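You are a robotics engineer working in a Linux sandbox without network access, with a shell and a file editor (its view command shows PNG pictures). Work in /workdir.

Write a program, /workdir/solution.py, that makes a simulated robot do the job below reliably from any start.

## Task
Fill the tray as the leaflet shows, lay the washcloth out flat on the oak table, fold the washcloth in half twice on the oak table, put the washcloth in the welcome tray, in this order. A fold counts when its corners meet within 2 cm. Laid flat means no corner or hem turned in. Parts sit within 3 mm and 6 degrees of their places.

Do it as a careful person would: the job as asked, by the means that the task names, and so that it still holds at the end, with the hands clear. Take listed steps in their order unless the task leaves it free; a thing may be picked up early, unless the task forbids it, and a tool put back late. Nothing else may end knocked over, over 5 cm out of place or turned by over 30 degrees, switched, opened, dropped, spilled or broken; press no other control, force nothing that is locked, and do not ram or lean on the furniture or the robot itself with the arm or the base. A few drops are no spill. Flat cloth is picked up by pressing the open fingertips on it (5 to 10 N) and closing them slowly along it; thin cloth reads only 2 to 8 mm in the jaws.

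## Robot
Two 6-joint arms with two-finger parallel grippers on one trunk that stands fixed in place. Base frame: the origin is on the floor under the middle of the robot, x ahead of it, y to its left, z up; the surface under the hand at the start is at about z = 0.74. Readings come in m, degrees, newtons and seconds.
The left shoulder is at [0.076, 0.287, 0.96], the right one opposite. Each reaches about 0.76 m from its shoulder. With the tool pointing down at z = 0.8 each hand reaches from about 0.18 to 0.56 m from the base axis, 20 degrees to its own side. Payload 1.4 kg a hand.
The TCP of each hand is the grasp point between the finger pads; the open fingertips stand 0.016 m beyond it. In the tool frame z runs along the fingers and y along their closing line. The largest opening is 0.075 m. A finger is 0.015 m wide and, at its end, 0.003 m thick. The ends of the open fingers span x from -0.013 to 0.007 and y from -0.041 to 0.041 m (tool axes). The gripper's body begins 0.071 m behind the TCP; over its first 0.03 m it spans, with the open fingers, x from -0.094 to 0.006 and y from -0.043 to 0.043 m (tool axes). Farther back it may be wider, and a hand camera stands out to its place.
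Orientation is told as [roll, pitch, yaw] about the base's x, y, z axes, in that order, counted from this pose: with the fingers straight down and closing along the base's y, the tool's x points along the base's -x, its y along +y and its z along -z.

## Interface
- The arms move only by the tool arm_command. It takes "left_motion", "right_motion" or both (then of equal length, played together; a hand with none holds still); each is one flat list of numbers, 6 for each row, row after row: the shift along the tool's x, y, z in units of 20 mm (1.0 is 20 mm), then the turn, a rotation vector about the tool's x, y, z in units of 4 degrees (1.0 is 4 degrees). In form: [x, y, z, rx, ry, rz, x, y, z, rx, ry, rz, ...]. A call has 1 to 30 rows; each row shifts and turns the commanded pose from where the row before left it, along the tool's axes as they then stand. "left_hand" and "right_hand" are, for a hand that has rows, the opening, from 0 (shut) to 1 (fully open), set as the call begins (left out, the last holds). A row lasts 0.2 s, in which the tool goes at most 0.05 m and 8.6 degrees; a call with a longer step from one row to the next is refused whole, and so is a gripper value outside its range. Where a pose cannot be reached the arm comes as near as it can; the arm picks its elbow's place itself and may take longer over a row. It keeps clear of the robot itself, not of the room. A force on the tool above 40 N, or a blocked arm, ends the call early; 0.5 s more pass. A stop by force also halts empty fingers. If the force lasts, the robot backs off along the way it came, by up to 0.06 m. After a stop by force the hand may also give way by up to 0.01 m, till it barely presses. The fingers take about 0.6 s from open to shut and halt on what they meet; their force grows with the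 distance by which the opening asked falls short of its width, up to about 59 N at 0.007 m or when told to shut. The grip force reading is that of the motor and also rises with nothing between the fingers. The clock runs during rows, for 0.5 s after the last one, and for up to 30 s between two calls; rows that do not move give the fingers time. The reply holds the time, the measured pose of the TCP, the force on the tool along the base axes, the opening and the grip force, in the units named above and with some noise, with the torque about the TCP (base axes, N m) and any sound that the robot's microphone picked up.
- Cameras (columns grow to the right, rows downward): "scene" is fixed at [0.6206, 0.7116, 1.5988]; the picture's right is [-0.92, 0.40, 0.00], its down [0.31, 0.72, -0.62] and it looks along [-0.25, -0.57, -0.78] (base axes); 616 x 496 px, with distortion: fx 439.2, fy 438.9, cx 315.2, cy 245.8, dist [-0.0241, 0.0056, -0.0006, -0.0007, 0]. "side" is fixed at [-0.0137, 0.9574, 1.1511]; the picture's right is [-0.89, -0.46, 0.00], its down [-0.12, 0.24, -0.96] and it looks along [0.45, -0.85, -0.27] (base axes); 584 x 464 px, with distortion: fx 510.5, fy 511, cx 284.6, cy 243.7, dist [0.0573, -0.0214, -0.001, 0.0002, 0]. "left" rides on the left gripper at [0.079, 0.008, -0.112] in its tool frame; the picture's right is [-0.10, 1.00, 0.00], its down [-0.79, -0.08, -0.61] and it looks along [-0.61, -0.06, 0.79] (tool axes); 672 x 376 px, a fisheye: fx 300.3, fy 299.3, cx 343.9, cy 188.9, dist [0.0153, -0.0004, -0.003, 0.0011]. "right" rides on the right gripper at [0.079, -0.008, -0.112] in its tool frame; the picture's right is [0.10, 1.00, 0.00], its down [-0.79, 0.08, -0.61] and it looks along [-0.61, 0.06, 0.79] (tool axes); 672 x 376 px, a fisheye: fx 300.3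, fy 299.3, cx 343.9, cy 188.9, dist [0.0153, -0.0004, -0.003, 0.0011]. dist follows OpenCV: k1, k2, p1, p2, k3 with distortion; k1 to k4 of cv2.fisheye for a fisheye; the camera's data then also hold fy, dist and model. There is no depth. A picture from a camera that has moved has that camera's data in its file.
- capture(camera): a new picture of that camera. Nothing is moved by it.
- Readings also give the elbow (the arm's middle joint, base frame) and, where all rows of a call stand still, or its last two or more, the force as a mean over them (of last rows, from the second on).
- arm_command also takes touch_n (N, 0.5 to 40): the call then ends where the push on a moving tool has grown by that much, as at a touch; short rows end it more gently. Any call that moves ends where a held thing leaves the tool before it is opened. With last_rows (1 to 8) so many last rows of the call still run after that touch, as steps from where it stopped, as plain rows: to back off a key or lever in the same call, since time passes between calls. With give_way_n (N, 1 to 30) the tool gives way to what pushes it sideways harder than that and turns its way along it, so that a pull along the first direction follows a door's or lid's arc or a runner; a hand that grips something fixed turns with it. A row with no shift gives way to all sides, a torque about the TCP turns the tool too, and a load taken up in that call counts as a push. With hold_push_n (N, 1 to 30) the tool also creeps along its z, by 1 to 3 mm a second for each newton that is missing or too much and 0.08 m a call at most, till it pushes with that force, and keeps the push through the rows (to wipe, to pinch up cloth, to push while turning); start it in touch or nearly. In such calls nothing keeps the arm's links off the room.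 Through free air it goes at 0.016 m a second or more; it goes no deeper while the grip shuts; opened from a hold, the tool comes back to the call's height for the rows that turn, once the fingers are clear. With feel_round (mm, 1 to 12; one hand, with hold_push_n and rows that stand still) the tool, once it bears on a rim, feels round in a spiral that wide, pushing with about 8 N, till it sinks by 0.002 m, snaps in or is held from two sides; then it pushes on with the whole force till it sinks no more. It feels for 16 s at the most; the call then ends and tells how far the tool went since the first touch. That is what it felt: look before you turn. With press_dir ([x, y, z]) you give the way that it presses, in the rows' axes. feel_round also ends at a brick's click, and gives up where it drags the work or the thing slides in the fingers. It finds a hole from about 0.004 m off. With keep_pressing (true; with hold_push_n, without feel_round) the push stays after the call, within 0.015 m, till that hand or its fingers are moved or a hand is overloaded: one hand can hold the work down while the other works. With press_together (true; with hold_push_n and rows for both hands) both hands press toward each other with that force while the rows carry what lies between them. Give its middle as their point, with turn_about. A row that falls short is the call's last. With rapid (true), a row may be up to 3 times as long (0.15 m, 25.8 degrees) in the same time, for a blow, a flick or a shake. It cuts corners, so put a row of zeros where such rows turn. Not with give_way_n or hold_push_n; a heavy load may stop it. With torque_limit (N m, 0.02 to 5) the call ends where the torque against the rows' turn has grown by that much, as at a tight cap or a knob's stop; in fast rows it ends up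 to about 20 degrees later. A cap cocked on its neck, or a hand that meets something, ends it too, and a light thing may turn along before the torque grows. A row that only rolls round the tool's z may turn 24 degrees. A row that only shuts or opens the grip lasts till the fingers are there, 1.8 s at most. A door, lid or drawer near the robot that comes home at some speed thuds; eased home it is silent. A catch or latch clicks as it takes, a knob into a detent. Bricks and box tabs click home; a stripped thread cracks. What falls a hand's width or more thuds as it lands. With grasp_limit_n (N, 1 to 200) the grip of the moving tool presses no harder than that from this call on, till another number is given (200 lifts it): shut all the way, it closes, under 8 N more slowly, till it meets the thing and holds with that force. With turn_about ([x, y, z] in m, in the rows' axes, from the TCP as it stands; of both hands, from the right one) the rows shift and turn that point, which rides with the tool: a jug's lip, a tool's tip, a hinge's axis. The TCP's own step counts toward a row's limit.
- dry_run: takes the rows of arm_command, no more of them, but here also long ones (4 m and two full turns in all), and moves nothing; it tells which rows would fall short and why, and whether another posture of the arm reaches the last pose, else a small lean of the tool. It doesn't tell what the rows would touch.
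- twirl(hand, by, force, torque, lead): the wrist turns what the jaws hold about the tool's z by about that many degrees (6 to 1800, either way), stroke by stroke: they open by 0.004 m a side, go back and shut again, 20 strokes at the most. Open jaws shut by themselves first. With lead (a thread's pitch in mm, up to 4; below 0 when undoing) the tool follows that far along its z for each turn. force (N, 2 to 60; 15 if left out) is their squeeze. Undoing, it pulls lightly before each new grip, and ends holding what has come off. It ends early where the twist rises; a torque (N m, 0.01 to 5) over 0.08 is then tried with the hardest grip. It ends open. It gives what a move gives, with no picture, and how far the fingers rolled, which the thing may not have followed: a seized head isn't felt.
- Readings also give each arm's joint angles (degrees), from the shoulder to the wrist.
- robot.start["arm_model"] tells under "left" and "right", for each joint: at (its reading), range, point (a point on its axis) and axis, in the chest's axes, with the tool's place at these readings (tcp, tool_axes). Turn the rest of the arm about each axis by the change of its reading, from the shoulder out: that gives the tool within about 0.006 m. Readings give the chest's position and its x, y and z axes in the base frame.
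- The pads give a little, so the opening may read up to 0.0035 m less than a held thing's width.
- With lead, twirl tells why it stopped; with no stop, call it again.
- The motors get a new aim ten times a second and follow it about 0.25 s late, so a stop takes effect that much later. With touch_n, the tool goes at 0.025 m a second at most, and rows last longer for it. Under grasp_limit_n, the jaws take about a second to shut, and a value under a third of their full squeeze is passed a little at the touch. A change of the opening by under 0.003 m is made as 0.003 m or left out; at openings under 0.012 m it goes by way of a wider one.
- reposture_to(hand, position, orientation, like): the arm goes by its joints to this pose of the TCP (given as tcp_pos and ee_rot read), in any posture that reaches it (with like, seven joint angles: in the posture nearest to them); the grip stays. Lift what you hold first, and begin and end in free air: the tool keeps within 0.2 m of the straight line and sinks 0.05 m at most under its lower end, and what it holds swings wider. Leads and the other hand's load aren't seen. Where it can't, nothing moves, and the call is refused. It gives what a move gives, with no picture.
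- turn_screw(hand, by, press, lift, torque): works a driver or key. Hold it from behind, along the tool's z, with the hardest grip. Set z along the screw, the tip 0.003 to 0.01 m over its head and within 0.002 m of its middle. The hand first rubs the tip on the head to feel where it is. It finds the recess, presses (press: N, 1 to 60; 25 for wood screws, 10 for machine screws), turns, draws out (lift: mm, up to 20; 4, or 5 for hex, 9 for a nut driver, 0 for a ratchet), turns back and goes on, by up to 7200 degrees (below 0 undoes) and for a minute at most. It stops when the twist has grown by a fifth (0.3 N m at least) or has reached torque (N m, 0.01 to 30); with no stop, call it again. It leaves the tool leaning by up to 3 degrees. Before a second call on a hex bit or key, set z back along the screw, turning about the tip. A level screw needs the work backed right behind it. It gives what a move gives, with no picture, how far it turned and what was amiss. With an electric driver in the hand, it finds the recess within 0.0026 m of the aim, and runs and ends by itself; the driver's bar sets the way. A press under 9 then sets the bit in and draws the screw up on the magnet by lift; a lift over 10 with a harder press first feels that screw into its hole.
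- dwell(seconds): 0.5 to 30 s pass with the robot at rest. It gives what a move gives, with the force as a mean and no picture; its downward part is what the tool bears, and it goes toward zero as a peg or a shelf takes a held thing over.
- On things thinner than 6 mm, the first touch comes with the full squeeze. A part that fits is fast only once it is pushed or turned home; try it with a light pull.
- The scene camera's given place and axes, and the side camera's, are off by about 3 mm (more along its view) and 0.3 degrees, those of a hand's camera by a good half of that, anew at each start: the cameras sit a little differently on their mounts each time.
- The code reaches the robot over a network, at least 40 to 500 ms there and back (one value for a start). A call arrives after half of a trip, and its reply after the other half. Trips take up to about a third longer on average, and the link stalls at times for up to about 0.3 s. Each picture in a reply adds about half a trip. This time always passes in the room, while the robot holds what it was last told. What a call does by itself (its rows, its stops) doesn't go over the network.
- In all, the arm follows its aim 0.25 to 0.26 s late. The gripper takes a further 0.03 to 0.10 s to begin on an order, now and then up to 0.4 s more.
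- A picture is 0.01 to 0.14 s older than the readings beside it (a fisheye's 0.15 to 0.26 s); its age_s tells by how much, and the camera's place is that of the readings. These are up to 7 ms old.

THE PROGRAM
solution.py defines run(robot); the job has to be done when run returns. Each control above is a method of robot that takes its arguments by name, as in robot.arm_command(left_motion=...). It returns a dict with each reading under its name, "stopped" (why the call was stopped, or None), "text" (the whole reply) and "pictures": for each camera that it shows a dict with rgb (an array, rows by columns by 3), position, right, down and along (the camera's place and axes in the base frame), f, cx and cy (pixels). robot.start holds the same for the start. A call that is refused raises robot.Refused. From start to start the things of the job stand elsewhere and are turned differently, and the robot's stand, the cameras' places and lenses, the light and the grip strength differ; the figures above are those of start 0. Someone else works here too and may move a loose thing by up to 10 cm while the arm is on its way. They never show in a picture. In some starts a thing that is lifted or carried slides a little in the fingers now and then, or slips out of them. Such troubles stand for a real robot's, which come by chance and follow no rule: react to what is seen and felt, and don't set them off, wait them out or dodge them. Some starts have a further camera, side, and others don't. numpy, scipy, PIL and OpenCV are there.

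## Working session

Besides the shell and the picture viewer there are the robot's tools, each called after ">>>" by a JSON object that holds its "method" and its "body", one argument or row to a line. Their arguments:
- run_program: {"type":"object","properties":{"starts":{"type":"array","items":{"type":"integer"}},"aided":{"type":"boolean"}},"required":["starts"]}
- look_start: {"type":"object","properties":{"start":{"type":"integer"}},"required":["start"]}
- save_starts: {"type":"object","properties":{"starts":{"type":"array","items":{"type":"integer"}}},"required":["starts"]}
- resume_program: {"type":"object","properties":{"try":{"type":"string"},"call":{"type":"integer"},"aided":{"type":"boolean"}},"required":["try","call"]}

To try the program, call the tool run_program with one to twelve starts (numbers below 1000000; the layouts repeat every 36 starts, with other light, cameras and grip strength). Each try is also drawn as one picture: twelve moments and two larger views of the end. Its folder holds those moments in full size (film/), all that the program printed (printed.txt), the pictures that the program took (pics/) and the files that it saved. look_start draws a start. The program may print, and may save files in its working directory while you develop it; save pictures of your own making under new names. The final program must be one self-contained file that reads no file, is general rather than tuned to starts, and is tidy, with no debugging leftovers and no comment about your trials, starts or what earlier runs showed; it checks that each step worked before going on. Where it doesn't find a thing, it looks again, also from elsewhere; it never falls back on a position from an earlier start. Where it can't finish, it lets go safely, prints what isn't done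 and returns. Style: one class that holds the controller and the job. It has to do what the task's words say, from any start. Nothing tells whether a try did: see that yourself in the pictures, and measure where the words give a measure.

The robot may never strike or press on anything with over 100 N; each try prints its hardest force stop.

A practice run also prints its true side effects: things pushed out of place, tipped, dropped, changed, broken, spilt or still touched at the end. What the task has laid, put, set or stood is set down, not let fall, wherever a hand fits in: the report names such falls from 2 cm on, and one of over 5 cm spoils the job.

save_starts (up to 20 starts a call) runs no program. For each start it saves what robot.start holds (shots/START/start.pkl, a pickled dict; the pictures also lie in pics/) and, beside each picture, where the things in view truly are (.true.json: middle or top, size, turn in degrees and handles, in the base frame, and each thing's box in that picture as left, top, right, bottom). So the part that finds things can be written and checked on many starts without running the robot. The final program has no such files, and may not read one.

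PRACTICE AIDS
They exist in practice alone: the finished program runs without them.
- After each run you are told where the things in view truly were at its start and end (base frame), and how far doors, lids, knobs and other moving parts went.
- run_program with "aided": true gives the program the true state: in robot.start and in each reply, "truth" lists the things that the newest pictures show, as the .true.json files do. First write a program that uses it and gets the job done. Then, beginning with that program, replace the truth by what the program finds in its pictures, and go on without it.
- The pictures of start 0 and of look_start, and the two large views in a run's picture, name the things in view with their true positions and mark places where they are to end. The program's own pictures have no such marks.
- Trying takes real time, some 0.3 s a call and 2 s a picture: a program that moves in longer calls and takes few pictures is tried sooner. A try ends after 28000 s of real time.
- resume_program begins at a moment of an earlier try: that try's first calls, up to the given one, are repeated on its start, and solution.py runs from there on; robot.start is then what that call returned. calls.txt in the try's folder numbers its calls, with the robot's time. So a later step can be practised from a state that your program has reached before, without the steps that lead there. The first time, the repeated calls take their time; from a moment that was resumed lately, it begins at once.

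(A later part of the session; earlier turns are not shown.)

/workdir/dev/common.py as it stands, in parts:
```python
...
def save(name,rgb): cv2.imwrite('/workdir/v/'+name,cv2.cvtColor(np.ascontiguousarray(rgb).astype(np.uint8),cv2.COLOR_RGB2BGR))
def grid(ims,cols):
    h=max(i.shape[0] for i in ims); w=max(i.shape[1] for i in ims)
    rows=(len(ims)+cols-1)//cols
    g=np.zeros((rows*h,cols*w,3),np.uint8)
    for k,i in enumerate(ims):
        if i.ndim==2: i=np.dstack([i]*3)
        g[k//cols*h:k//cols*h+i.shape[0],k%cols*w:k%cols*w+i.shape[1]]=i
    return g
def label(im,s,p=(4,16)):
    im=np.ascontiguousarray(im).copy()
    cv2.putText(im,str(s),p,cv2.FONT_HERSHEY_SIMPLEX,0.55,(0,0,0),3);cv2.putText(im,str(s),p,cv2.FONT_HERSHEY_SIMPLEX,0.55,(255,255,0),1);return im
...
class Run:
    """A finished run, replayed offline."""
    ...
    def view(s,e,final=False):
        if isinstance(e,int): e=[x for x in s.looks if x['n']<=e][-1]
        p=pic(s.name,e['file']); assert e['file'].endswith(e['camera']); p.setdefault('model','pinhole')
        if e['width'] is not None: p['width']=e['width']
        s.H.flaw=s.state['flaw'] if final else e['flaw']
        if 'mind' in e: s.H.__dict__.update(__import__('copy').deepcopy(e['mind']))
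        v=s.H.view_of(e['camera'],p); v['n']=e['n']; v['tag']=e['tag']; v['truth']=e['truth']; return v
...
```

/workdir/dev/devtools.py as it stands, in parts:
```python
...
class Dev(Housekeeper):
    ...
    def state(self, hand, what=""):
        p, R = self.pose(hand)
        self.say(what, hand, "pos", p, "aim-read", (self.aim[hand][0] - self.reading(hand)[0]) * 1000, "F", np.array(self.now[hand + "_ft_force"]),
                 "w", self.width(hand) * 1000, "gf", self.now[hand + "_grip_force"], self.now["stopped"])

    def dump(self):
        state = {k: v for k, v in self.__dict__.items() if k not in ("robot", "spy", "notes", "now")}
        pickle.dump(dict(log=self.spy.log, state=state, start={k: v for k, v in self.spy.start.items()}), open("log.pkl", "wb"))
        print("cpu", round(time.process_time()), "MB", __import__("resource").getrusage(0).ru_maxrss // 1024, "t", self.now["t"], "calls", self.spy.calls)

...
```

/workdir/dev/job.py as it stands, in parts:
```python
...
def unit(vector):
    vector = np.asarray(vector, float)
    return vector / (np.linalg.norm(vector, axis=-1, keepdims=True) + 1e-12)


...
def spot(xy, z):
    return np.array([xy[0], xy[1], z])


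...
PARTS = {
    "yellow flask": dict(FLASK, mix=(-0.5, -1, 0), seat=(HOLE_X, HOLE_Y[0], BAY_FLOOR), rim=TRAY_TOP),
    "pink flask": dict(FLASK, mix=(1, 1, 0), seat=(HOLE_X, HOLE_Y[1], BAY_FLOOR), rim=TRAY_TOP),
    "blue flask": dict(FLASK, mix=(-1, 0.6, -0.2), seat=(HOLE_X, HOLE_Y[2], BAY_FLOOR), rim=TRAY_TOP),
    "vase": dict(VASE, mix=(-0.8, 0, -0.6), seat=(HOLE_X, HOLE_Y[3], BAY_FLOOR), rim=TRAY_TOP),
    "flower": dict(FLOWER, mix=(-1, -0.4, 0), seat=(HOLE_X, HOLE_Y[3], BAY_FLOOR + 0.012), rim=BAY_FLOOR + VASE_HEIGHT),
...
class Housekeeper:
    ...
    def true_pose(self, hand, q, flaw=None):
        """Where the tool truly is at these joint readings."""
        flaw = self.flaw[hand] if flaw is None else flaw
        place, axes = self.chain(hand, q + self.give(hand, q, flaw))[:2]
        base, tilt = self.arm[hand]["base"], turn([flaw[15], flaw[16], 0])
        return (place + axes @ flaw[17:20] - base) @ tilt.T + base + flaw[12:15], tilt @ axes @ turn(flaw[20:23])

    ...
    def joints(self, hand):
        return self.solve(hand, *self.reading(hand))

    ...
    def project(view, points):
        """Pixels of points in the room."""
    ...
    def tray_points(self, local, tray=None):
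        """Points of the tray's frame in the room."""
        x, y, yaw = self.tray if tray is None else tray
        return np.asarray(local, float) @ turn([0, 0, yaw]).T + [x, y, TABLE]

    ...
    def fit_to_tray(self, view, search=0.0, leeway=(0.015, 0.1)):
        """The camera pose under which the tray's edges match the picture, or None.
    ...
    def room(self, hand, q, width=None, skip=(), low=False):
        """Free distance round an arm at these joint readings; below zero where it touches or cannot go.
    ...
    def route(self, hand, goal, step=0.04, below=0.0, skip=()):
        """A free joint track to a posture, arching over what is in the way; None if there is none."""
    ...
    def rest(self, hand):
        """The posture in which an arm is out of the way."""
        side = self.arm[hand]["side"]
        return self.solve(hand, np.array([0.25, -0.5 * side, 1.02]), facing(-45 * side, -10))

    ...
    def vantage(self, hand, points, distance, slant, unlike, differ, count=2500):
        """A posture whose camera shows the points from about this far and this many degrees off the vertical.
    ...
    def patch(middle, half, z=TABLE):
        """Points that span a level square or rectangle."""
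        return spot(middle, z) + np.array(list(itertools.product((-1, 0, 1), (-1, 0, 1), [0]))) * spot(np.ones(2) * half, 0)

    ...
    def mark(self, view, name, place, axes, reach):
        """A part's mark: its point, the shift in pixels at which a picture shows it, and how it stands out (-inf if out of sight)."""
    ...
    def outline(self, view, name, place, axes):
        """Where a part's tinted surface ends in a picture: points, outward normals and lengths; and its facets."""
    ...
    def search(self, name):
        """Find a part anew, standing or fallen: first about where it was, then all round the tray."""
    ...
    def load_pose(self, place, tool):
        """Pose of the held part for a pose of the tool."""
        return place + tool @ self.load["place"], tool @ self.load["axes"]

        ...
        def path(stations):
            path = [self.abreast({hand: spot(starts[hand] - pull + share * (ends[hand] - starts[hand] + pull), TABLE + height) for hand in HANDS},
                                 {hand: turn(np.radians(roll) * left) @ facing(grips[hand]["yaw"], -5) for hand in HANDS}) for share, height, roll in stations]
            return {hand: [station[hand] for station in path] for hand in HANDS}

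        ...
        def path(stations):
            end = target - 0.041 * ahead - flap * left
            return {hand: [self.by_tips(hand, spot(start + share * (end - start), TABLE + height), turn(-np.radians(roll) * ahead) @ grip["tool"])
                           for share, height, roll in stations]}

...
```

```bash
cd /workdir/runs; for s in 5 3 32 10 35; do echo == $s; grep -m1 -A16 "plan vase True" 042_start$s/notes.txt | grep -v miss | cut -c1-110 | sed '/insert/q'; done
```

```text
== 5
[151 t=235] plan vase True right 0.6369 pitch -24.99 yaw -3.432
[153 t=237]   track vase True [-0.4  0.1  0. ] err [ 1.5 -1.1 -0.5]
[155 t=239]   track vase True [0.5 0.3 0. ] err [ 1.9 -0.8 -0.5]
[162 t=246]   load 1 [-0.2 -0.1 -0.6] [-0.   0.4  0. ] w 28.7
[164 t=248]   load 1 [-1.   0.3  0.9] [-0.1 -0.3  0. ] w 28.7
[170 t=256]    true [-4. -1. 22.  0.] -> [-3. -1. 16.  1.]
[171 t=256] insert vase 0 at [-2.3299  1.7341 -1.1281] 2.83 0.6738
== 3
[131 t=236] plan vase True right 0.5927 pitch -24.9 yaw 0.9636
[133 t=238]   track vase True [-1.4  0.1  0. ] err [ 0.2 -1.3 -1.4]
[135 t=240]   track vase True [1.  0.8 0. ] err [ 1.2 -0.5 -1.4]
[143 t=251]   load 1 [ 0.2 -0.2 -0.7] [ 0.1  0.4 -0. ] w 28.2
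[145 t=254]   load 1 [-1.2  0.2  1. ] [-0.  -0.5  0. ] w 28.2
[148 t=259]    true [-3. -3. 21.  0.] -> [-4. -3. 16.  0.]
[149 t=259] insert vase 0 at [-1.1551 -0.5518 -1.4535] 0.3128 0.4827
== 32
[132 t=258] plan vase True right 0.9028 pitch -39.99 yaw 13.54
[134 t=261]   track vase True [3.2 3.9 0. ] err [ 2.4  1.1 -1.6]
[136 t=263]   track vase True [-0.8  1.8  0. ] err [ 1.6  2.9 -1.6]
[145 t=278]   load 1 [-0.1  0.3  1. ] [-0.   0.3 -0. ] w 29.1
[147 t=281]   load 1 [0.  0.4 0.2] [-0.   0.3  0. ] w 29.1
[151 t=288]    true [-6. -5. 24.  1.] -> [-1. -4. 16.  2.]
[152 t=288] insert vase 0 at [ 5.1587  0.4979 -4.6179] 0.9088 0.7975
== 10
[137 t=236] plan vase True right 0.6959 pitch -25.11 yaw 1.79
[139 t=240]   track vase True [ 0.2 -1.5  0. ] err [-4.  -0.9 -0.2]
[141 t=241]   track vase True [ 2.2 -0.1  0. ] err [-1.8 -0.9 -0.2]
[150 t=253]   load 1 [ 0.4 -0.3  0.6] [ 0.1  0.2 -0. ] w 28.9
[152 t=255]   load 1 [-0.8  0.1  0.8] [ 0.1 -0.3 -0. ] w 28.9
[158 t=263]    true [-4. -1. 20.  0.] -> [-1. -1. 15.  6.]
[159 t=263] insert vase 0 at [-3.861   1.2982 -1.4129] 7.009 0.7595
== 35
[135 t=241] plan vase True right 0.6057 pitch -19.86 yaw -2.666
[137 t=244]   track vase True [-1.1  1.4  0. ] err [-1.5  0.6  0.3]
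[139 t=246]   track vase True [-0.5 -0.   0. ] err [-2.   0.6  0.3]
[147 t=258]   load 1 [-0.1 -0.6  0.7] [ 0.2 -0.4 -0.1] w 28.4
[149 t=261]   load 1 [-1.3 -0.2  1. ] [-0.1 -0.8  0. ] w 28.4
[153 t=267]    true [-4. -2. 20.  1.] -> [-4. -2. 16.  1.]
[154 t=267] insert vase 0 at [-1.6686 -1.3983 -1.5353] 0.6286 0.5058
```

```bash
cd /workdir/dev; grep -c "load 2" ../runs/042*/notes.txt | cut -d/ -f3,4 | tr '\n' ' '; grep -c "load 2" ../runs/021*/notes.txt | cut -d/ -f3,4| tr '\n' ' '; cat > t64.py <<'E'
import sys
from common import *
import job as jb
R=Run(sys.argv[1]); H=R.H; n=int(sys.argv[2])
v=R.view(n); e=[e for e in R.log if e['n']<=n and 'aim' in e][-1]
H.now=e['reply']; H.aim=dict(e['aim']); H.last_moved='right'
mouth=H.tray_points(jb.spot(jb.PARTS['vase']['seat'],jb.TRAY_TOP))
print(H.busy,[ (x['n'],x['kind'],x.get('camera')) for x in R.log if n-2<x['n']<n+4], len(R.state['shunned']['left']))
for k in range(3):
    c,q,s=H.vantage('left',H.patch(mouth,0.04,mouth[2]+0.005),0.2,52,[v],1.2)
    print(c,s,None if q is None else (np.degrees(q).round(),H.true_pose('left',q)[0],H.room('left',q,jb.JAW),H.route('left',q) is not None))
print(H.room('left',H.joints('left')),H.room('left',H.rest('left')))
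E
python3 t64.py 042_start32 147; python3 t64.py 042_start3 145
```

```text
042_start10/notes.txt:1 042_start20/notes.txt:1 042_start21/notes.txt:3 042_start27/notes.txt:12 042_start28/notes.txt:0 042_start3/notes.txt:2 042_start30/notes.txt:2 042_start32/notes.txt:5 042_start35/notes.txt:0 042_start4/notes.txt:4 042_start5/notes.txt:0 042_start6/notes.txt:2 021_start1/notes.txt:1 021_start10/notes.txt:0 021_start12/notes.txt:5 021_start14/notes.txt:5 021_start17/notes.txt:2 021_start19/notes.txt:2 021_start2/notes.txt:0 021_start28/notes.txt:1 021_start30/notes.txt:0 021_start32/notes.txt:4 021_start34/notes.txt:1 021_start6/notes.txt:3 {'right'} [(146, 'arm_command', None), (147, 'capture', 'right'), (148, 'arm_command', None), (149, 'arm_command', None), (150, 'arm_command', None)] 1
1.5401602813619426 1.0 (array([ 56.,  40.,  83.,  12., 123.,  17.]), array([ 0.429, -0.103,  0.882]), np.float64(0.02222531676730087), True)
2.3902864141709967 1.0 (array([39., 41., 90., -6., 81.,  9.]), array([ 0.486, -0.087,  0.869]), np.float64(0.021123300524574208), True)
1.7845370731480852 1.0 (array([ 47.,  46.,  73.,  19., 105.,  11.]), array([ 0.466, -0.095,  0.859]), np.float64(0.020524011381843524), True)
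0.07099064202099062 0.0706517382433397
{'right'} [(144, 'arm_command', None), (145, 'capture', 'right'), (146, 'arm_command', None), (147, 'arm_command', None), (148, 'arm_command', None)] 0
inf 0.0 None
inf 0.0 None
inf 0.0 None
0.08130851642054188 0.08107764641918996
```

```bash
cd /workdir/dev; cat > t65.py <<'E'
import sys,re
from common import *
from collections import defaultdict
D=defaultdict(list)
for d in sorted(sum([glob.glob(f'/workdir/runs/{a}_*') for a in sys.argv[1].split(',')],[])):
    L=open(d+'/notes.txt').read().splitlines()
    for k,l in enumerate(L):
        m=re.search(r'insert (.*) 0 at',l)
        if m and 'true' in L[k-1]:
            t=np.array(re.findall(r'-?\d+\.',L[k-1].split('true')[1]),float)
            helped=any('load 2' in x for x in L[max(0,k-8):k])
            D[(m[1].split()[-1],helped)].append(t)
for k,v in sorted(D.items()):
    v=np.array(v); print(k,len(v),'before',v[:,:4].mean(0).round(1),v[:,:4].std(0).round(1),'in',(v[:,6]<v[:,2]-8).mean().round(2))
E
python3 t65.py 021,042; cat > t66.py <<'E'
import sys
from common import *
import job as jb
ims=[]
for r,n in (('042_start5',164),('042_start3',145),('042_start32',147),('042_start35',149)):
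    R=Run(r); H=R.H; v=R.view(n); L=[e for e in R.log if e['n']>n and 'mind' in e][0]['mind']; H.load=L['load']
    p,a=H.load_pose(*v['tool']); pts,nor,le=H.outline(v,'vase',p,a)[:3]
    u,w=H.project(v,p+.02*a[:,2]).astype(int); k=4
    im=cv2.resize(np.clip((v['rgb']/255.)**.6*255,0,255).astype(np.uint8),None,fx=k,fy=k,interpolation=cv2.INTER_CUBIC)
    im=mark(H,v,np.r_[pts[le>0],[p+.048*a[:,2]]],im=im,r=1,k=k)
    ims.append(label(im[max(0,w-90)*k:(w+70)*k,(u-55)*k:(u+55)*k],r))
save('a.png',grid(ims,4))
E
python3 t66.py
```

```text
('flask', False) 67 before [-1.4 -0.7 19.4  0.6] [1.4 1.  2.  2.1] in 0.91
('flower', False) 1 before [-11.  -2.  43.   1.] [0. 0. 0. 0.] in 0.0
('flower', True) 22 before [-0.1 -1.  39.2  1.1] [1.6 1.7 1.6 1.1] in 0.86
('soap', False) 23 before [-0.5 -0.7 14.5  0.5] [4.3 1.  3.8 0.8] in 0.78
('vase', False) 22 before [-3.4 -1.8 20.8  0.6] [1.7 1.6 1.6 0.8] in 0.23
('vase', True) 10 before [-2.2 -1.8 20.3  1.4] [1.1 1.  0.9 1.4] in 0.5
```

View /workdir/v/a.png

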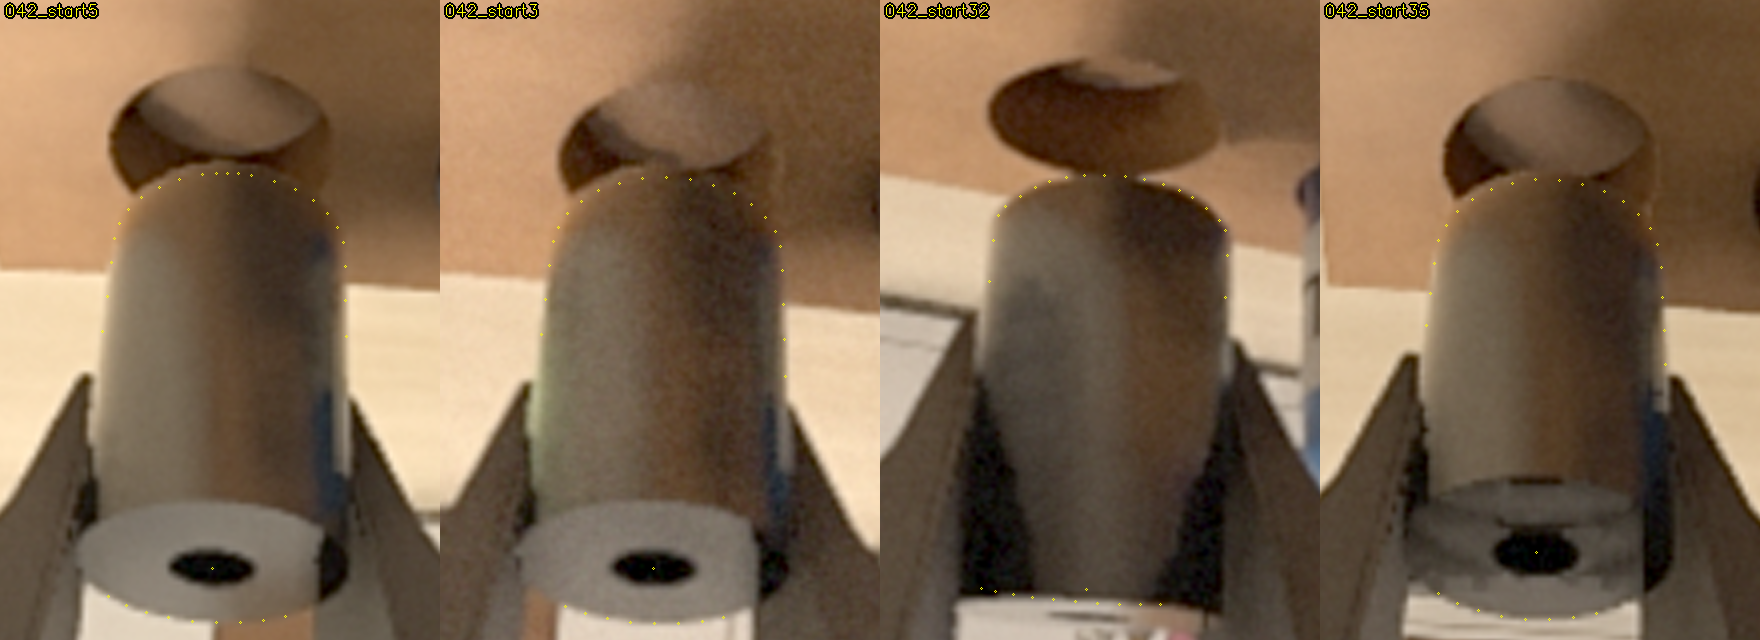

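```bash
cd /workdir/dev; cat > t67.py <<'E'
import sys,copy
from common import *
import job as jb
from collections import defaultdict
NAMES = {'yellow flask': 'monoi flask', 'pink flask': 'lotion flask', 'blue flask': 'bath salts flask', 'vase': 'bud vase', 'flower': 'tiare flower', 'soap': 'guest soap'}
HALF = {'vase': .024, 'flower': .0335, 'soap': .012}
out=[]
for d in sorted(sum([glob.glob(f'/workdir/runs/{a}_*') for a in sys.argv[1].split(',')],[])):
    if not os.path.exists(d+'/log.pkl'): continue
    R=Run(os.path.basename(d)); H=R.H; K=R.looks
    for k,e in enumerate(K):
        if e['tag'].startswith('seat') and K[k-1]['tag'].startswith('take') and K[k+1]['tag']==e['tag'] and K[k+1]['camera']==e['camera']:
            name=e['tag'][5:]; T=K[k+1]['truth']
            if NAMES[name] not in T or 'welcome tray' not in T or abs(T['welcome tray']['yaw']+90)>0.1: continue
            vg=R.view(K[k-1]); pre=copy.deepcopy(H.things[name])
            vc=R.view(e); l0=dict(H.load)
            v=R.view(K[k+1]); l2=[x for x in R.log if x['n']>v['n'] and 'mind' in x][0]['mind']['load']
            fit=H.fit_to_tray(v,2)
            if fit is None or l2 is None: continue
            off,fa=H.mount[v['camera']]; ta=fit['axes']@fa.T; tp=fit['place']-ta@off
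            true=H.tray_points(np.array(T[NAMES[name]]['centre'])-jb.spot(T['welcome tray']['centre'],.74))
            out.append(dict(run=R.name,name=name,grasp=K[k-1]['n'],carry=e['n'],line=v['n'],pre=pre,l0=l0,l2=l2,true=(true-tp)@ta,tilt=T[NAMES[name]]['tilt'],tool=ta,gtool=vg['tool']))
pickle.dump(out,open('/workdir/v/inhand.pkl','wb'))
E
python3 t67.py 021,042; cat > t68.py <<'E'
from common import *
import job as jb
from collections import defaultdict
HALF = {'vase': .024, 'flower': .0335, 'soap': .012}
D=defaultdict(list)
for o in pickle.load(open('/workdir/v/inhand.pkl','rb')):
    h=HALF.get(o['name'],.039); ta=o['tool']; f=jb.unit(jb.spot(-ta[:,0],0)); M=np.array([f,np.cross(jb.UP,f),jb.UP])@ta*1000
    p,t=o['gtool']; pre=(o['pre']['place']+h*o['pre']['axes'][:,2]-p)@t
    D[o['name'].split()[-1]].append([M@(x-o['true']) for x in (pre,o['l0']['place']+h*o['l0']['axes'][:,2],o['l2']['place']+h*o['l2']['axes'][:,2])])
for k,v in D.items():
    v=np.array(v); m=np.median(v,0); print(k,len(v),*[f'{a.round(1)}±{b.round(1)}' for a,b in zip(m,1.48*np.median(abs(v-m),0))])
E
python3 t68.py
```

```text
flask 56 [-0.1  0.3  1.2]±[1.  1.  1.1] [0.5 0.4 1. ]±[1.1 0.6 0.8] [0.5 0.3 0.6]±[1.  0.4 0.7]
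vase 32 [ 0.1  0.3 -0.4]±[1.9 1.1 1.2] [ 0.1  0.6 -0. ]±[1.4 0.6 0.9] [ 1.   0.6 -0.3]±[1.  0.3 0.7]
flower 11 [-1.   0.8  1. ]±[2.2 1.  1.5] [-0.4  0.5  0.1]±[0.9 0.7 1.4] [-0.1  0.5  0.1]±[2.  0.7 0.5]
soap 17 [-1.3 -0.1  0.6]±[1.1 1.1 0.5] [-1.3 -0.1  0.8]±[0.8 0.7 0.9] [-1.5  0.2  1. ]±[0.6 0.4 0.5]
```

```bash
cd /workdir/dev; wc -l src/*.py; ls exp; ls /workdir/runs | tail -20
```

```text
   173 src/a_head.py
   233 src/b_arm.py
   266 src/c_sight.py
   219 src/d_plan.py
    14 src/e_reach.py
   237 src/f_find.py
   571 src/g_parts.py
   565 src/h_cloth.py
    65 src/i_job.py
  2343 total
all.py
blk.py
c1.py
c2.py
c3.py
cloth.py
f1.py
f2.py
i1.py
lib.py
look1.py
p1.py
p2.py
parts.py
probe.py
s1.py
v1.py
v2.py
v3.py
v4.py
v5.py
v6.py
v7.py
039_start24
039_start28
039_start33
039_start34
040_start17
041_start21
041_start32
041_start6
042_start10
042_start20
042_start21
042_start27
042_start28
042_start3
042_start30
042_start32
042_start35
042_start4
042_start5
042_start6
```

```bash
cd /workdir/dev; cat src/a_head.py src/b_arm.py
```

```text
"""Fill the welcome tray as its leaflet shows, then flatten, fold and stow the washcloth."""
import contextlib
import itertools

import cv2
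import numpy as np
from scipy import ndimage, optimize
from scipy.spatial.transform import Rotation

HANDS = ("left", "right")
OTHER = {"left": "right", "right": "left"}
JOINTS = [0, 1, 3, 4, 5, 6]          # the six real joints among the seven readings
STIFFNESS = np.array([80.0, 80, 80, 10, 10, 10])  # of the joints, N m per radian
UP = np.array([0.0, 0.0, 1.0])
TABLE = 0.74                         # height of the table top
CLUTTER = 0.085                      # nothing loose on it stands higher
JAW = 0.075                          # largest opening
PLATE = (0.16, 0.433, 0.861)         # front, half width and top of the plate that carries the arms
TIP = 0.016                          # fingertips beyond the TCP
RELEASE = 0.004                      # how far each finger opens to let a part go
VASE_HEIGHT = 0.048
CLOTH = 0.297                        # side of the washcloth
STEP = 0.002                         # fineness of its outlines
MARKED = 0.5                         # how much a mark stands out from its rim at the least, as a logarithm
SURE, FAIR = 0.5, 0.3                # how well an outline has to match when found and when followed

# The tray, in its own frame: origin under its middle, x toward the row of holes.
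TRAY_HALF = (0.150, 0.105)
TRAY_TOP = 0.022
BAY = (-0.047, 0.0965, 0.0987)       # x of the middle, half sizes
BAY_FLOOR = 0.006
RECESS = (0.0746, 0.0169, 0.0267)
HOLE_X, HOLE_R = 0.122, 0.0151
HOLE_Y = (0.0700, 0.0231, -0.0238, -0.0701)

# What an arm's readings may be off by: joint zeros, give under gravity, play, base and hand offsets.
FLAW_MEAN = np.r_[np.zeros(6), 0.001, 0.0003, 0.012, 0.012, 0.002, 0.001, 0, 0, -0.005, 0, -0.014, np.zeros(6)]
FLAW_SPREAD = np.r_[0.015, 0.015, 0.015, 0.045, 0.035, 0.04, 0.0003, 0.0005, 0.006, 0.006, 0.002, 0.001,
                    0.012, 0.005, 0.004, 0.005, 0.007, 0.0015, 0.0015, 0.002, 0.003, 0.003, 0.003]

# The hand's shape in its tool frame: points on a finger (y from its pad) and balls (x, y, z, radius).
FINGER = np.array([[0, 0, 0.016], [0, 0.003, 0.016], [0.007, 0.004, 0.009], [-0.013, 0.003, 0.007], [0.008, 0, -0.005],
                   [0.008, 0.007, -0.02], [-0.012, 0.006, -0.01], [-0.033, 0.005, -0.02], [-0.033, 0, -0.02],
                   [0.009, 0.016, -0.043], [-0.02, 0.01, -0.04], [-0.05, 0.008, -0.043], [0.01, 0.026, -0.066],
                   [-0.03, 0.02, -0.066], [-0.07, 0.015, -0.066]])
BALLS = np.array([[x, y, -0.089, 0.02] for x in (-0.076, -0.044, -0.012) for y in (-0.025, 0, 0.025)]
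                 + [[-0.044, 0, -0.13, 0.035], [-0.044, 0, -0.17, 0.042], [0.01, 0, -0.125, 0.012],
                    [0.045, 0, -0.125, 0.012], [0.09, 0, -0.122, 0.025]])
GUARD = 0.004 + np.repeat([0, 0.027, 0.01, 0, -0.008], [30, 9, 2, 3, 5])  # what the robot keeps between these and its body


def turn(vector):
    """Rotation matrix (or matrices) of a rotation vector in radians."""
    return Rotation.from_rotvec(vector).as_matrix()


def twist(matrix):
    """Rotation vector of a rotation matrix."""
    return Rotation.from_matrix(matrix).as_rotvec()


def facing(yaw, pitch=0.0, roll=0.0):
    """Tool axes for angles in degrees; a pitch below zero points the fingers forward."""
    angles = np.stack(np.broadcast_arrays(roll, pitch, yaw), -1)
    return Rotation.from_euler("xyz", angles, degrees=True).as_matrix() * [-1, 1, -1]


def unit(vector):
    vector = np.asarray(vector, float)
    return vector / (np.linalg.norm(vector, axis=-1, keepdims=True) + 1e-12)


def size(vector):
    return np.linalg.norm(vector, axis=-1)


def heading(vector):
    """Direction of a vector in the table's plane, in degrees."""
    return np.degrees(np.arctan2(vector[1], vector[0]))


def toward(degrees):
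    """Level unit vector of a heading."""
    angle = np.radians(degrees)
    return np.stack([np.cos(angle), np.sin(angle), 0 * angle], -1)


def wrap(degrees, period=360):
    return (degrees + period / 2) % period - period / 2


def spot(xy, z):
    return np.array([xy[0], xy[1], z])


def ramp(value, low, high):
    return np.clip((value - low) / (high - low), 0, 1)


def enclosed(outline):
    """Area inside a level outline, above zero if it runs counterclockwise."""
    x, y = outline[:, 0], outline[:, 1]
    return (x @ np.roll(y, -1) - y @ np.roll(x, -1)) / 2


def shape(profile, balls, grip, square=False, crown=None, mark=None):
    """A mesh of stacked rings from rows (z, half length, half width, tinted up to the next row), all in mm.

    balls cover the part; grip is the height at which it is held; crown is the radius and the heights of an
    untinted head that may hide the rest; mark is the height and radius of a round spot on top, and the tint it lacks.
    """
    rows = np.concatenate([np.linspace(a, [*b[:3], a[3]], int(size(np.subtract(a, b)[:3]) / 6) + 1, endpoint=False)
                           for a, b in zip(profile, profile[1:])] + [profile[-1:]])
    circle = toward(np.arange(32) * 11.25)
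    ring = np.clip(circle * 2 ** 0.5, -1, 1) if square else circle
    mesh = ring * rows[:, None, [1, 2, 0]] + rows[:, :1, None] * UP
    head = None if crown is None else np.concatenate([circle * crown[0] + z * UP for z in crown[1:]]) / 1000
    return dict(mesh=mesh / 1000, tinted=rows[:-1, 3] > 0, balls=np.array(balls) / 1000, grip=grip / 1000,
                crown=head, square=square, mark=mark and (mark[0] / 1000, mark[1] / 1000, mark[2]))


FLASK = shape([(0, 0, 0, 1), (0, 14.5, 14.5, 1), (0.6, 15, 15, 1), (22.4, 15, 15, 0), (47, 15, 15, 1), (56, 15, 15, 1),
               (61, 12.8, 12.8, 1), (64, 9.5, 9.5, 0)],
              [(0, 0, 12, 15), (0, 0, 30, 15), (0, 0, 48, 15), (0, 0, 69, 10)], 48, crown=(9.5, 64, 78))
VASE = shape([(0, 0, 0, 1), (0, 12.5, 12.5, 1), (2.5, 15, 15, 1), (48, 15, 15, 1), (48, 0, 0, 1)],
             [(0, 0, 12, 15), (0, 0, 34, 15)], 37, mark=(48, 4.8, 2))
FLOWER = shape([(0, 0, 0, 1), (0, 2.5, 2.5, 1), (51, 2.5, 2.5, 1), (54, 5.5, 5.5, 1), (62, 5.5, 5.5, 0)],
               [(0, 0, 5, 4), (0, 0, 20, 4), (0, 0, 35, 4), (0, 0, 60, 20)], 64, crown=(18, 62, 66), mark=(64.5, 3.1, 1))
SOAP = shape([(0, 0, 0, 1), (0, 23.5, 13.5, 1), (2.5, 25.7, 15.7, 1), (21.5, 25.7, 15.7, 1), (24, 23.5, 13.5, 1), (24, 0, 0, 1)],
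             [(-11, 0, 8, 18), (11, 0, 8, 18)], 17, square=True)
BLOCK = shape([(0, 0, 0, 1), (0, 22, 22, 1), (28, 22, 22, 1), (28, 0, 0, 1)],
              [(x, y, 14, 14) for x in (-10, 10) for y in (-10, 10)], 20, square=True, mark=(28, 3, 2))

# Each part with the mix of redness, blueness and brightness that sets it off, and its seat in the tray.
PARTS = {
    "yellow flask": dict(FLASK, mix=(-0.5, -1, 0), seat=(HOLE_X, HOLE_Y[0], BAY_FLOOR), rim=TRAY_TOP),
    "pink flask": dict(FLASK, mix=(1, 1, 0), seat=(HOLE_X, HOLE_Y[1], BAY_FLOOR), rim=TRAY_TOP),
    "blue flask": dict(FLASK, mix=(-1, 0.6, -0.2), seat=(HOLE_X, HOLE_Y[2], BAY_FLOOR), rim=TRAY_TOP),
    "vase": dict(VASE, mix=(-0.8, 0, -0.6), seat=(HOLE_X, HOLE_Y[3], BAY_FLOOR), rim=TRAY_TOP),
    "flower": dict(FLOWER, mix=(-1, -0.4, 0), seat=(HOLE_X, HOLE_Y[3], BAY_FLOOR + 0.012), rim=BAY_FLOOR + VASE_HEIGHT),
    "soap": dict(SOAP, mix=(-1.5, -1, 0), seat=(RECESS[0], 0, 0.012), rim=TRAY_TOP),
    "block": dict(BLOCK, mix=None),
}
ORDER = [name for name, part in PARTS.items() if "seat" in part]


class Housekeeper:
    """Controller of the two arms, their sight, and the job."""

    def __init__(self, robot):
        self.robot = robot
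        self.now = robot.start
        self.arm = {h: self.read_arm(h) for h in HANDS}
        self.flaw = {h: FLAW_MEAN.copy() for h in HANDS}
        self.aim = {h: self.reading(h) for h in HANDS}
        self.mount = {h: self.read_mount(h) for h in HANDS}
        self.dice = np.random.default_rng(0)
        self.last_moved = None
        self.busy = set()
        self.shunned = {hand: [] for hand in HANDS}
        self.backdrop = 1.0
        self.tray = None
        self.sightings = []
        self.things = {}
        self.oak = {}
        self.seated = []
        self.load = None
        self.clues = []
        self.blind = []
        self.edge = self.site = self.block = None
        self.folded = False
        self.doubled = []
        self.patience = 12

    # ------------------------------------------------------------------ kinematics

    def read_arm(self, hand):
        """Link lengths and joint ranges from the robot's description of an arm."""
        model = self.robot.start["arm_model"][hand]
        chest = np.array(self.robot.start["chest position"])
        at = np.radians(model["at"])[JOINTS]
        point = np.array(model["point"])[JOINTS] + chest
        roll_axis = unit(model["axis"][6])
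        wrist = point[5] + roll_axis * ((point[4] - point[5]) @ roll_axis)
        forearm = point[3] - point[2]
        return dict(
            side=1 if hand == "right" else -1, range=np.radians(model["range"])[JOINTS],
            base=spot(point[0], point[1, 2]), lead=size(point[1, :2] - point[0, :2]),
            upper=size(point[2] - point[1]), fore=size(forearm), link=size(wrist - point[3]),
            kink=at[1] + at[2] - np.arctan2(size(forearm[:2]), forearm[2]),
            wrist=np.array(model["tool_axes"]) @ (wrist - chest - model["tcp"]))

    def read_mount(self, hand):
        """Place and axes of a hand's camera in its tool frame."""
        picture = self.robot.start["pictures"][hand]
        place, axes = self.reading(hand)
        return axes.T @ (picture["position"] - place), axes.T @ self.given_axes(picture)

    def reading(self, hand):
        roll, pitch, yaw = self.now[hand + "_ee_rot"]
        return np.array(self.now[hand + "_tcp_pos"]), facing(yaw, pitch, roll)

    def chain(self, hand, q):
        """Tool place, tool axes and the points shoulder, elbow, forearm's end and wrist."""
        arm = self.arm[hand]
        q = np.moveaxis(np.asarray(q), -1, 0)[..., None]
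        swing = np.degrees(arm["side"] * q[0, ..., 0])
        out, across = toward(swing), toward(swing + 90)
        slope = q[1] + q[2] + q[3]
        shoulder = arm["base"] + arm["lead"] * out
        elbow = shoulder + arm["upper"] * (np.sin(q[1]) * out + np.cos(q[1]) * UP)
        bend = q[1] + q[2] - arm["kink"]
        end = elbow + arm["fore"] * (np.sin(bend) * out + np.cos(bend) * UP)
        link = np.sin(slope) * out + np.cos(slope) * UP
        back = np.cos(slope) * out - np.sin(slope) * UP
        lean, roll = arm["side"] * (np.pi / 2 - q[4]), arm["side"] * q[5]
        beside = np.cos(lean) * across - np.sin(lean) * link
        axes = np.stack([np.cos(roll) * back + np.sin(roll) * beside, np.cos(roll) * beside - np.sin(roll) * back,
                         np.cos(lean) * link + np.sin(lean) * across], -1)
        wrist = end + arm["link"] * link
        return wrist - axes @ arm["wrist"], axes, (shoulder, elbow, end, wrist), (out, across, back)

    def solve(self, hand, place, axes):
        """Joint angles for tool poses; the elbow is left straight where a pose is too far."""
        arm = self.arm[hand]
        reach = place + axes @ arm["wrist"] - arm["base"]
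        swing = np.arctan2(reach[..., 1], reach[..., 0])
        out, across = toward(np.degrees(swing)), toward(np.degrees(swing) + 90)
        along = axes[..., 2]
        slope = np.arctan2((along * out).sum(-1), along[..., 2]) % (2 * np.pi)
        r = size(reach[..., :2]) - arm["lead"] - arm["link"] * np.sin(slope)
        z = reach[..., 2] - arm["link"] * np.cos(slope)
        upper, fore = arm["upper"], arm["fore"]
        bend = np.arccos(np.clip((r * r + z * z - upper ** 2 - fore ** 2) / (2 * upper * fore), -1, 1))
        lift = np.arctan2(r, z) - np.arctan2(fore * np.sin(bend), upper + fore * np.cos(bend))
        ahead = np.sin(slope)[..., None] * UP - np.cos(slope)[..., None] * out
        lean = np.arcsin(np.clip((along * across).sum(-1), -1, 1))
        roll = np.arctan2((axes[..., 1] * ahead).sum(-1), -(axes[..., 0] * ahead).sum(-1))
        side = arm["side"]
        return np.stack([side * swing, lift, bend + arm["kink"], slope - lift - bend - arm["kink"],
                         np.pi / 2 - side * lean, side * roll], -1)

    def slack(self, hand, q):
        """Degrees to the nearest joint limit or to a straight elbow."""
        arm = self.arm[hand]
        room = np.minimum(q - arm["range"][:, 0], arm["range"][:, 1] - q).min(-1)
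        return np.degrees(np.minimum(room, (q[..., 2] - arm["kink"] - 0.1) / 2))

    def within_range(self, hand, q):
        low, high = self.arm[hand]["range"].T
        return np.clip(q, np.maximum(low + 0.005, np.where(np.arange(6) == 2, self.arm[hand]["kink"] + 0.11, -9)), high - 0.005)

    def give(self, hand, q, flaw):
        """How far each joint truly stands from its reading."""
        place, axes, (shoulder, elbow, end, wrist), (out, across, back) = self.chain(hand, q)
        grip = place + axes @ [-0.035, 0, -0.1]
        masses = [(1.47, (shoulder + elbow) / 2), (0.98, (elbow + end) / 2), (0.87, (end + 3 * wrist) / 4), (0.75, grip)]
        load = [9.8 * sum(m * ((c - pivot) * out).sum(-1) for m, c in masses[k:])
                for k, pivot in enumerate((shoulder, elbow, end))]
        load.append(self.arm[hand]["side"] * (back * np.cross(grip - wrist, -7.35 * UP)).sum(-1))
        load = np.stack(load, -1)
        error = np.zeros(np.shape(q)) + flaw[:6]
        error[..., 1:5] += flaw[6:10] * load
        error[..., 3:5] += flaw[10:12] * np.tanh(load[..., 2:] / 0.05)
        return error

    def true_pose(self, hand, q, flaw=None):
        """Where the tool truly is at these joint readings."""
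        flaw = self.flaw[hand] if flaw is None else flaw
        place, axes = self.chain(hand, q + self.give(hand, q, flaw))[:2]
        base, tilt = self.arm[hand]["base"], turn([flaw[15], flaw[16], 0])
        return (place + axes @ flaw[17:20] - base) @ tilt.T + base + flaw[12:15], tilt @ axes @ turn(flaw[20:23])

    def joints_for(self, hand, place, axes):
        """Joint readings at which the tool truly has this pose."""
        flaw = self.flaw[hand]
        base, tilt = self.arm[hand]["base"], turn([flaw[15], flaw[16], 0])
        axes = tilt.T @ axes @ turn(flaw[20:23]).T
        q = self.solve(hand, (place - base - flaw[12:15]) @ tilt + base - axes @ flaw[17:20], axes)
        readings = q - self.give(hand, q - flaw[:6], flaw)
        straight = q[..., 2] < self.arm[hand]["kink"] + 0.02
        readings[..., 2] = np.where(straight, self.arm[hand]["kink"], readings[..., 2])
        return readings

    def joints(self, hand):
        return self.solve(hand, *self.reading(hand))

    def pose(self, hand):
        """True pose of the tool now."""
        return self.true_pose(hand, self.joints(hand))

    def goal(self, hand):
        """True pose that the tool is commanded to."""
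        return self.true_pose(hand, self.solve(hand, *self.aim[hand]))

    def width(self, hand):
        return self.now[hand + "_gripper_width"]

    # ------------------------------------------------------------------ motion

    @contextlib.contextmanager
    def attempt(self, remedy):
        """A piece of work after whose failure the remedy is applied, so that it can be tried again."""
        try:
            yield
        except RuntimeError as trouble:
            self.say("TROUBLE", trouble)
            for _ in range(2):
                with contextlib.suppress(RuntimeError):
                    return remedy()

    @staticmethod
    def strides(places, axes, step, degrees):
        """How many rows of this length and turn it takes from each pose to the next."""
        spins = np.degrees(size(twist(axes[1:] @ axes[:-1].transpose(0, 2, 1))))
        return np.maximum(size(np.diff(places, axis=0)) / step, spins / degrees)

    @staticmethod
    def resample(marks, stations, track, **options):
        return np.stack([np.interp(marks, stations, column, **options) for column in track.T], 1)

    def play(self, tracks, grip=None, **options):
        """Run joint tracks of one or both hands as rows; returns why it stopped early, if it did."""
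        count, strides, poses = max(len(track) for track in tracks.values()), [], {}
        tracks = {hand: np.vstack([self.solve(hand, *self.aim[hand]), track] + [track[-1]] * (count - len(track))) for hand, track in tracks.items()}
        for hand, track in tracks.items():
            self.last_moved = hand
            if self.slack(hand, track[-1]) < 0:
                raise RuntimeError(f"a pose is beyond the {hand} arm")
            strides.append(self.strides(*self.chain(hand, track)[:2], 0.046, 8))
        marks = np.concatenate([k + np.linspace(0, 1, int(stride) + 2)[1:] for k, stride in enumerate(np.max(strides, 0))])
        for hand, track in tracks.items():
            poses[hand] = list(zip(*self.chain(hand, self.resample(marks, np.arange(count + 1), track))[:2]))
        for hand, width in (grip or {}).items():
            options[hand + "_hand"] = float(np.clip(width / JAW, 0, 1))
        for first in range(0, len(marks), 30):
            aim = dict(self.aim)
            for hand in tracks:
                rows = []
                for place, axes in poses[hand][first:first + 30]:
                    was, old = aim[hand]
                    rows += [*(old.T @ (place - was) / 0.02), *(np.degrees(twist(old.T @ axes)) / 4)]
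                    aim[hand] = place, axes
                options[hand + "_motion"] = [round(float(value), 5) for value in rows]
            try:
                self.now, self.aim = self.robot.arm_command(**options), aim
            except self.robot.Refused as refusal:
                raise RuntimeError(f"a move was refused: {refusal}") from refusal
            why = self.now["stopped"] or next((text for key, text in self.now.items() if "out of reach" in key), None)
            for hand in tracks:
                if any(key.startswith(hand + " hand out of reach") for key in self.now):
                    self.shunned[hand].append(self.solve(hand, *self.aim[hand]))
                if why:
                    self.aim[hand] = self.reading(hand)
            if why:
                return why
        return None

    def lines(self, paths, step, stray):
        """Joint tracks that take one or both tools, in step, on straight lines through true poses, or within stray of them."""
        was = {hand: self.goal(hand) for hand in paths}
        tracks = {hand: [] for hand in paths}
        for leg in zip(*paths.values()):
            shifts = {hand: (np.asarray(place, float) - was[hand][0], twist(was[hand][1].T @ (was[hand][1] if axes is None else axes)))
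                      for hand, (place, axes) in zip(paths, leg)}
            count = max(max(size(shift) / step, np.degrees(size(spin)) / min(7.5, 400 * step)) for shift, spin in shifts.values())
            share = np.linspace(0, 1, int(count) + 2)[1:, None]
            for hand, (shift, spin) in shifts.items():
                places, turns = was[hand][0] + share * shift, was[hand][1] @ turn(share * spin)
                tracks[hand].append(self.within_range(hand, self.joints_for(hand, places, turns)))
                if size(self.true_pose(hand, tracks[hand][-1])[0] - places).max() > stray:
                    raise RuntimeError(f"a straight move is beyond the {hand} arm")
                was[hand] = places[-1], turns[-1]
        return {hand: np.concatenate(track) for hand, track in tracks.items()}

    def glide(self, paths, step=0.03, grip=None, rest=0, stray=0.012, **options):
        """Straight moves of one or both tools through lists of true poses."""
        tracks = self.lines(paths, step, stray)
        for hand, track in tracks.items():
            tracks[hand] = np.concatenate([track] + [track[-1:]] * rest)
        return self.play(tracks, None if grip is None else dict.fromkeys(paths, grip), **options)

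    def move(self, hand, place, axes=None, step=0.03, **options):
        return self.glide({hand: [(place, axes)]}, step, **options)

    def hold_still(self, hands, rows=1, width=None, **options):
        """Rows without a move, for the jaws or for pressing."""
        tracks = {hand: np.array([self.within_range(hand, self.solve(hand, *self.aim[hand]))] * rows) for hand in hands}
        return self.play(tracks, None if width is None else dict.fromkeys(hands, width), **options)

    def settle(self, hand, place, axes, within=0.0007, tries=5):
        """Shift the command until the tool is read to be at a place in spite of the joints' friction."""
        for _ in range(tries):
            miss = place - self.pose(hand)[0]
            if size(miss[:2]) < within and abs(miss[2]) < 2.5 * within:
                return
            aim = self.goal(hand)[0]
            if size(aim + miss - place) > 0.012:
                return
            self.steer(hand, [(aim + 0.4 * miss, axes), (aim + 0.8 * miss, axes)])

    def steer(self, hand, path, step=0.03, **options):
        """Straight moves of one tool, which nothing is expected to stop."""
        why = self.glide({hand: path}, step, **options)
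        if why:
            raise RuntimeError(f"the {hand} arm was stopped: {why}")
```

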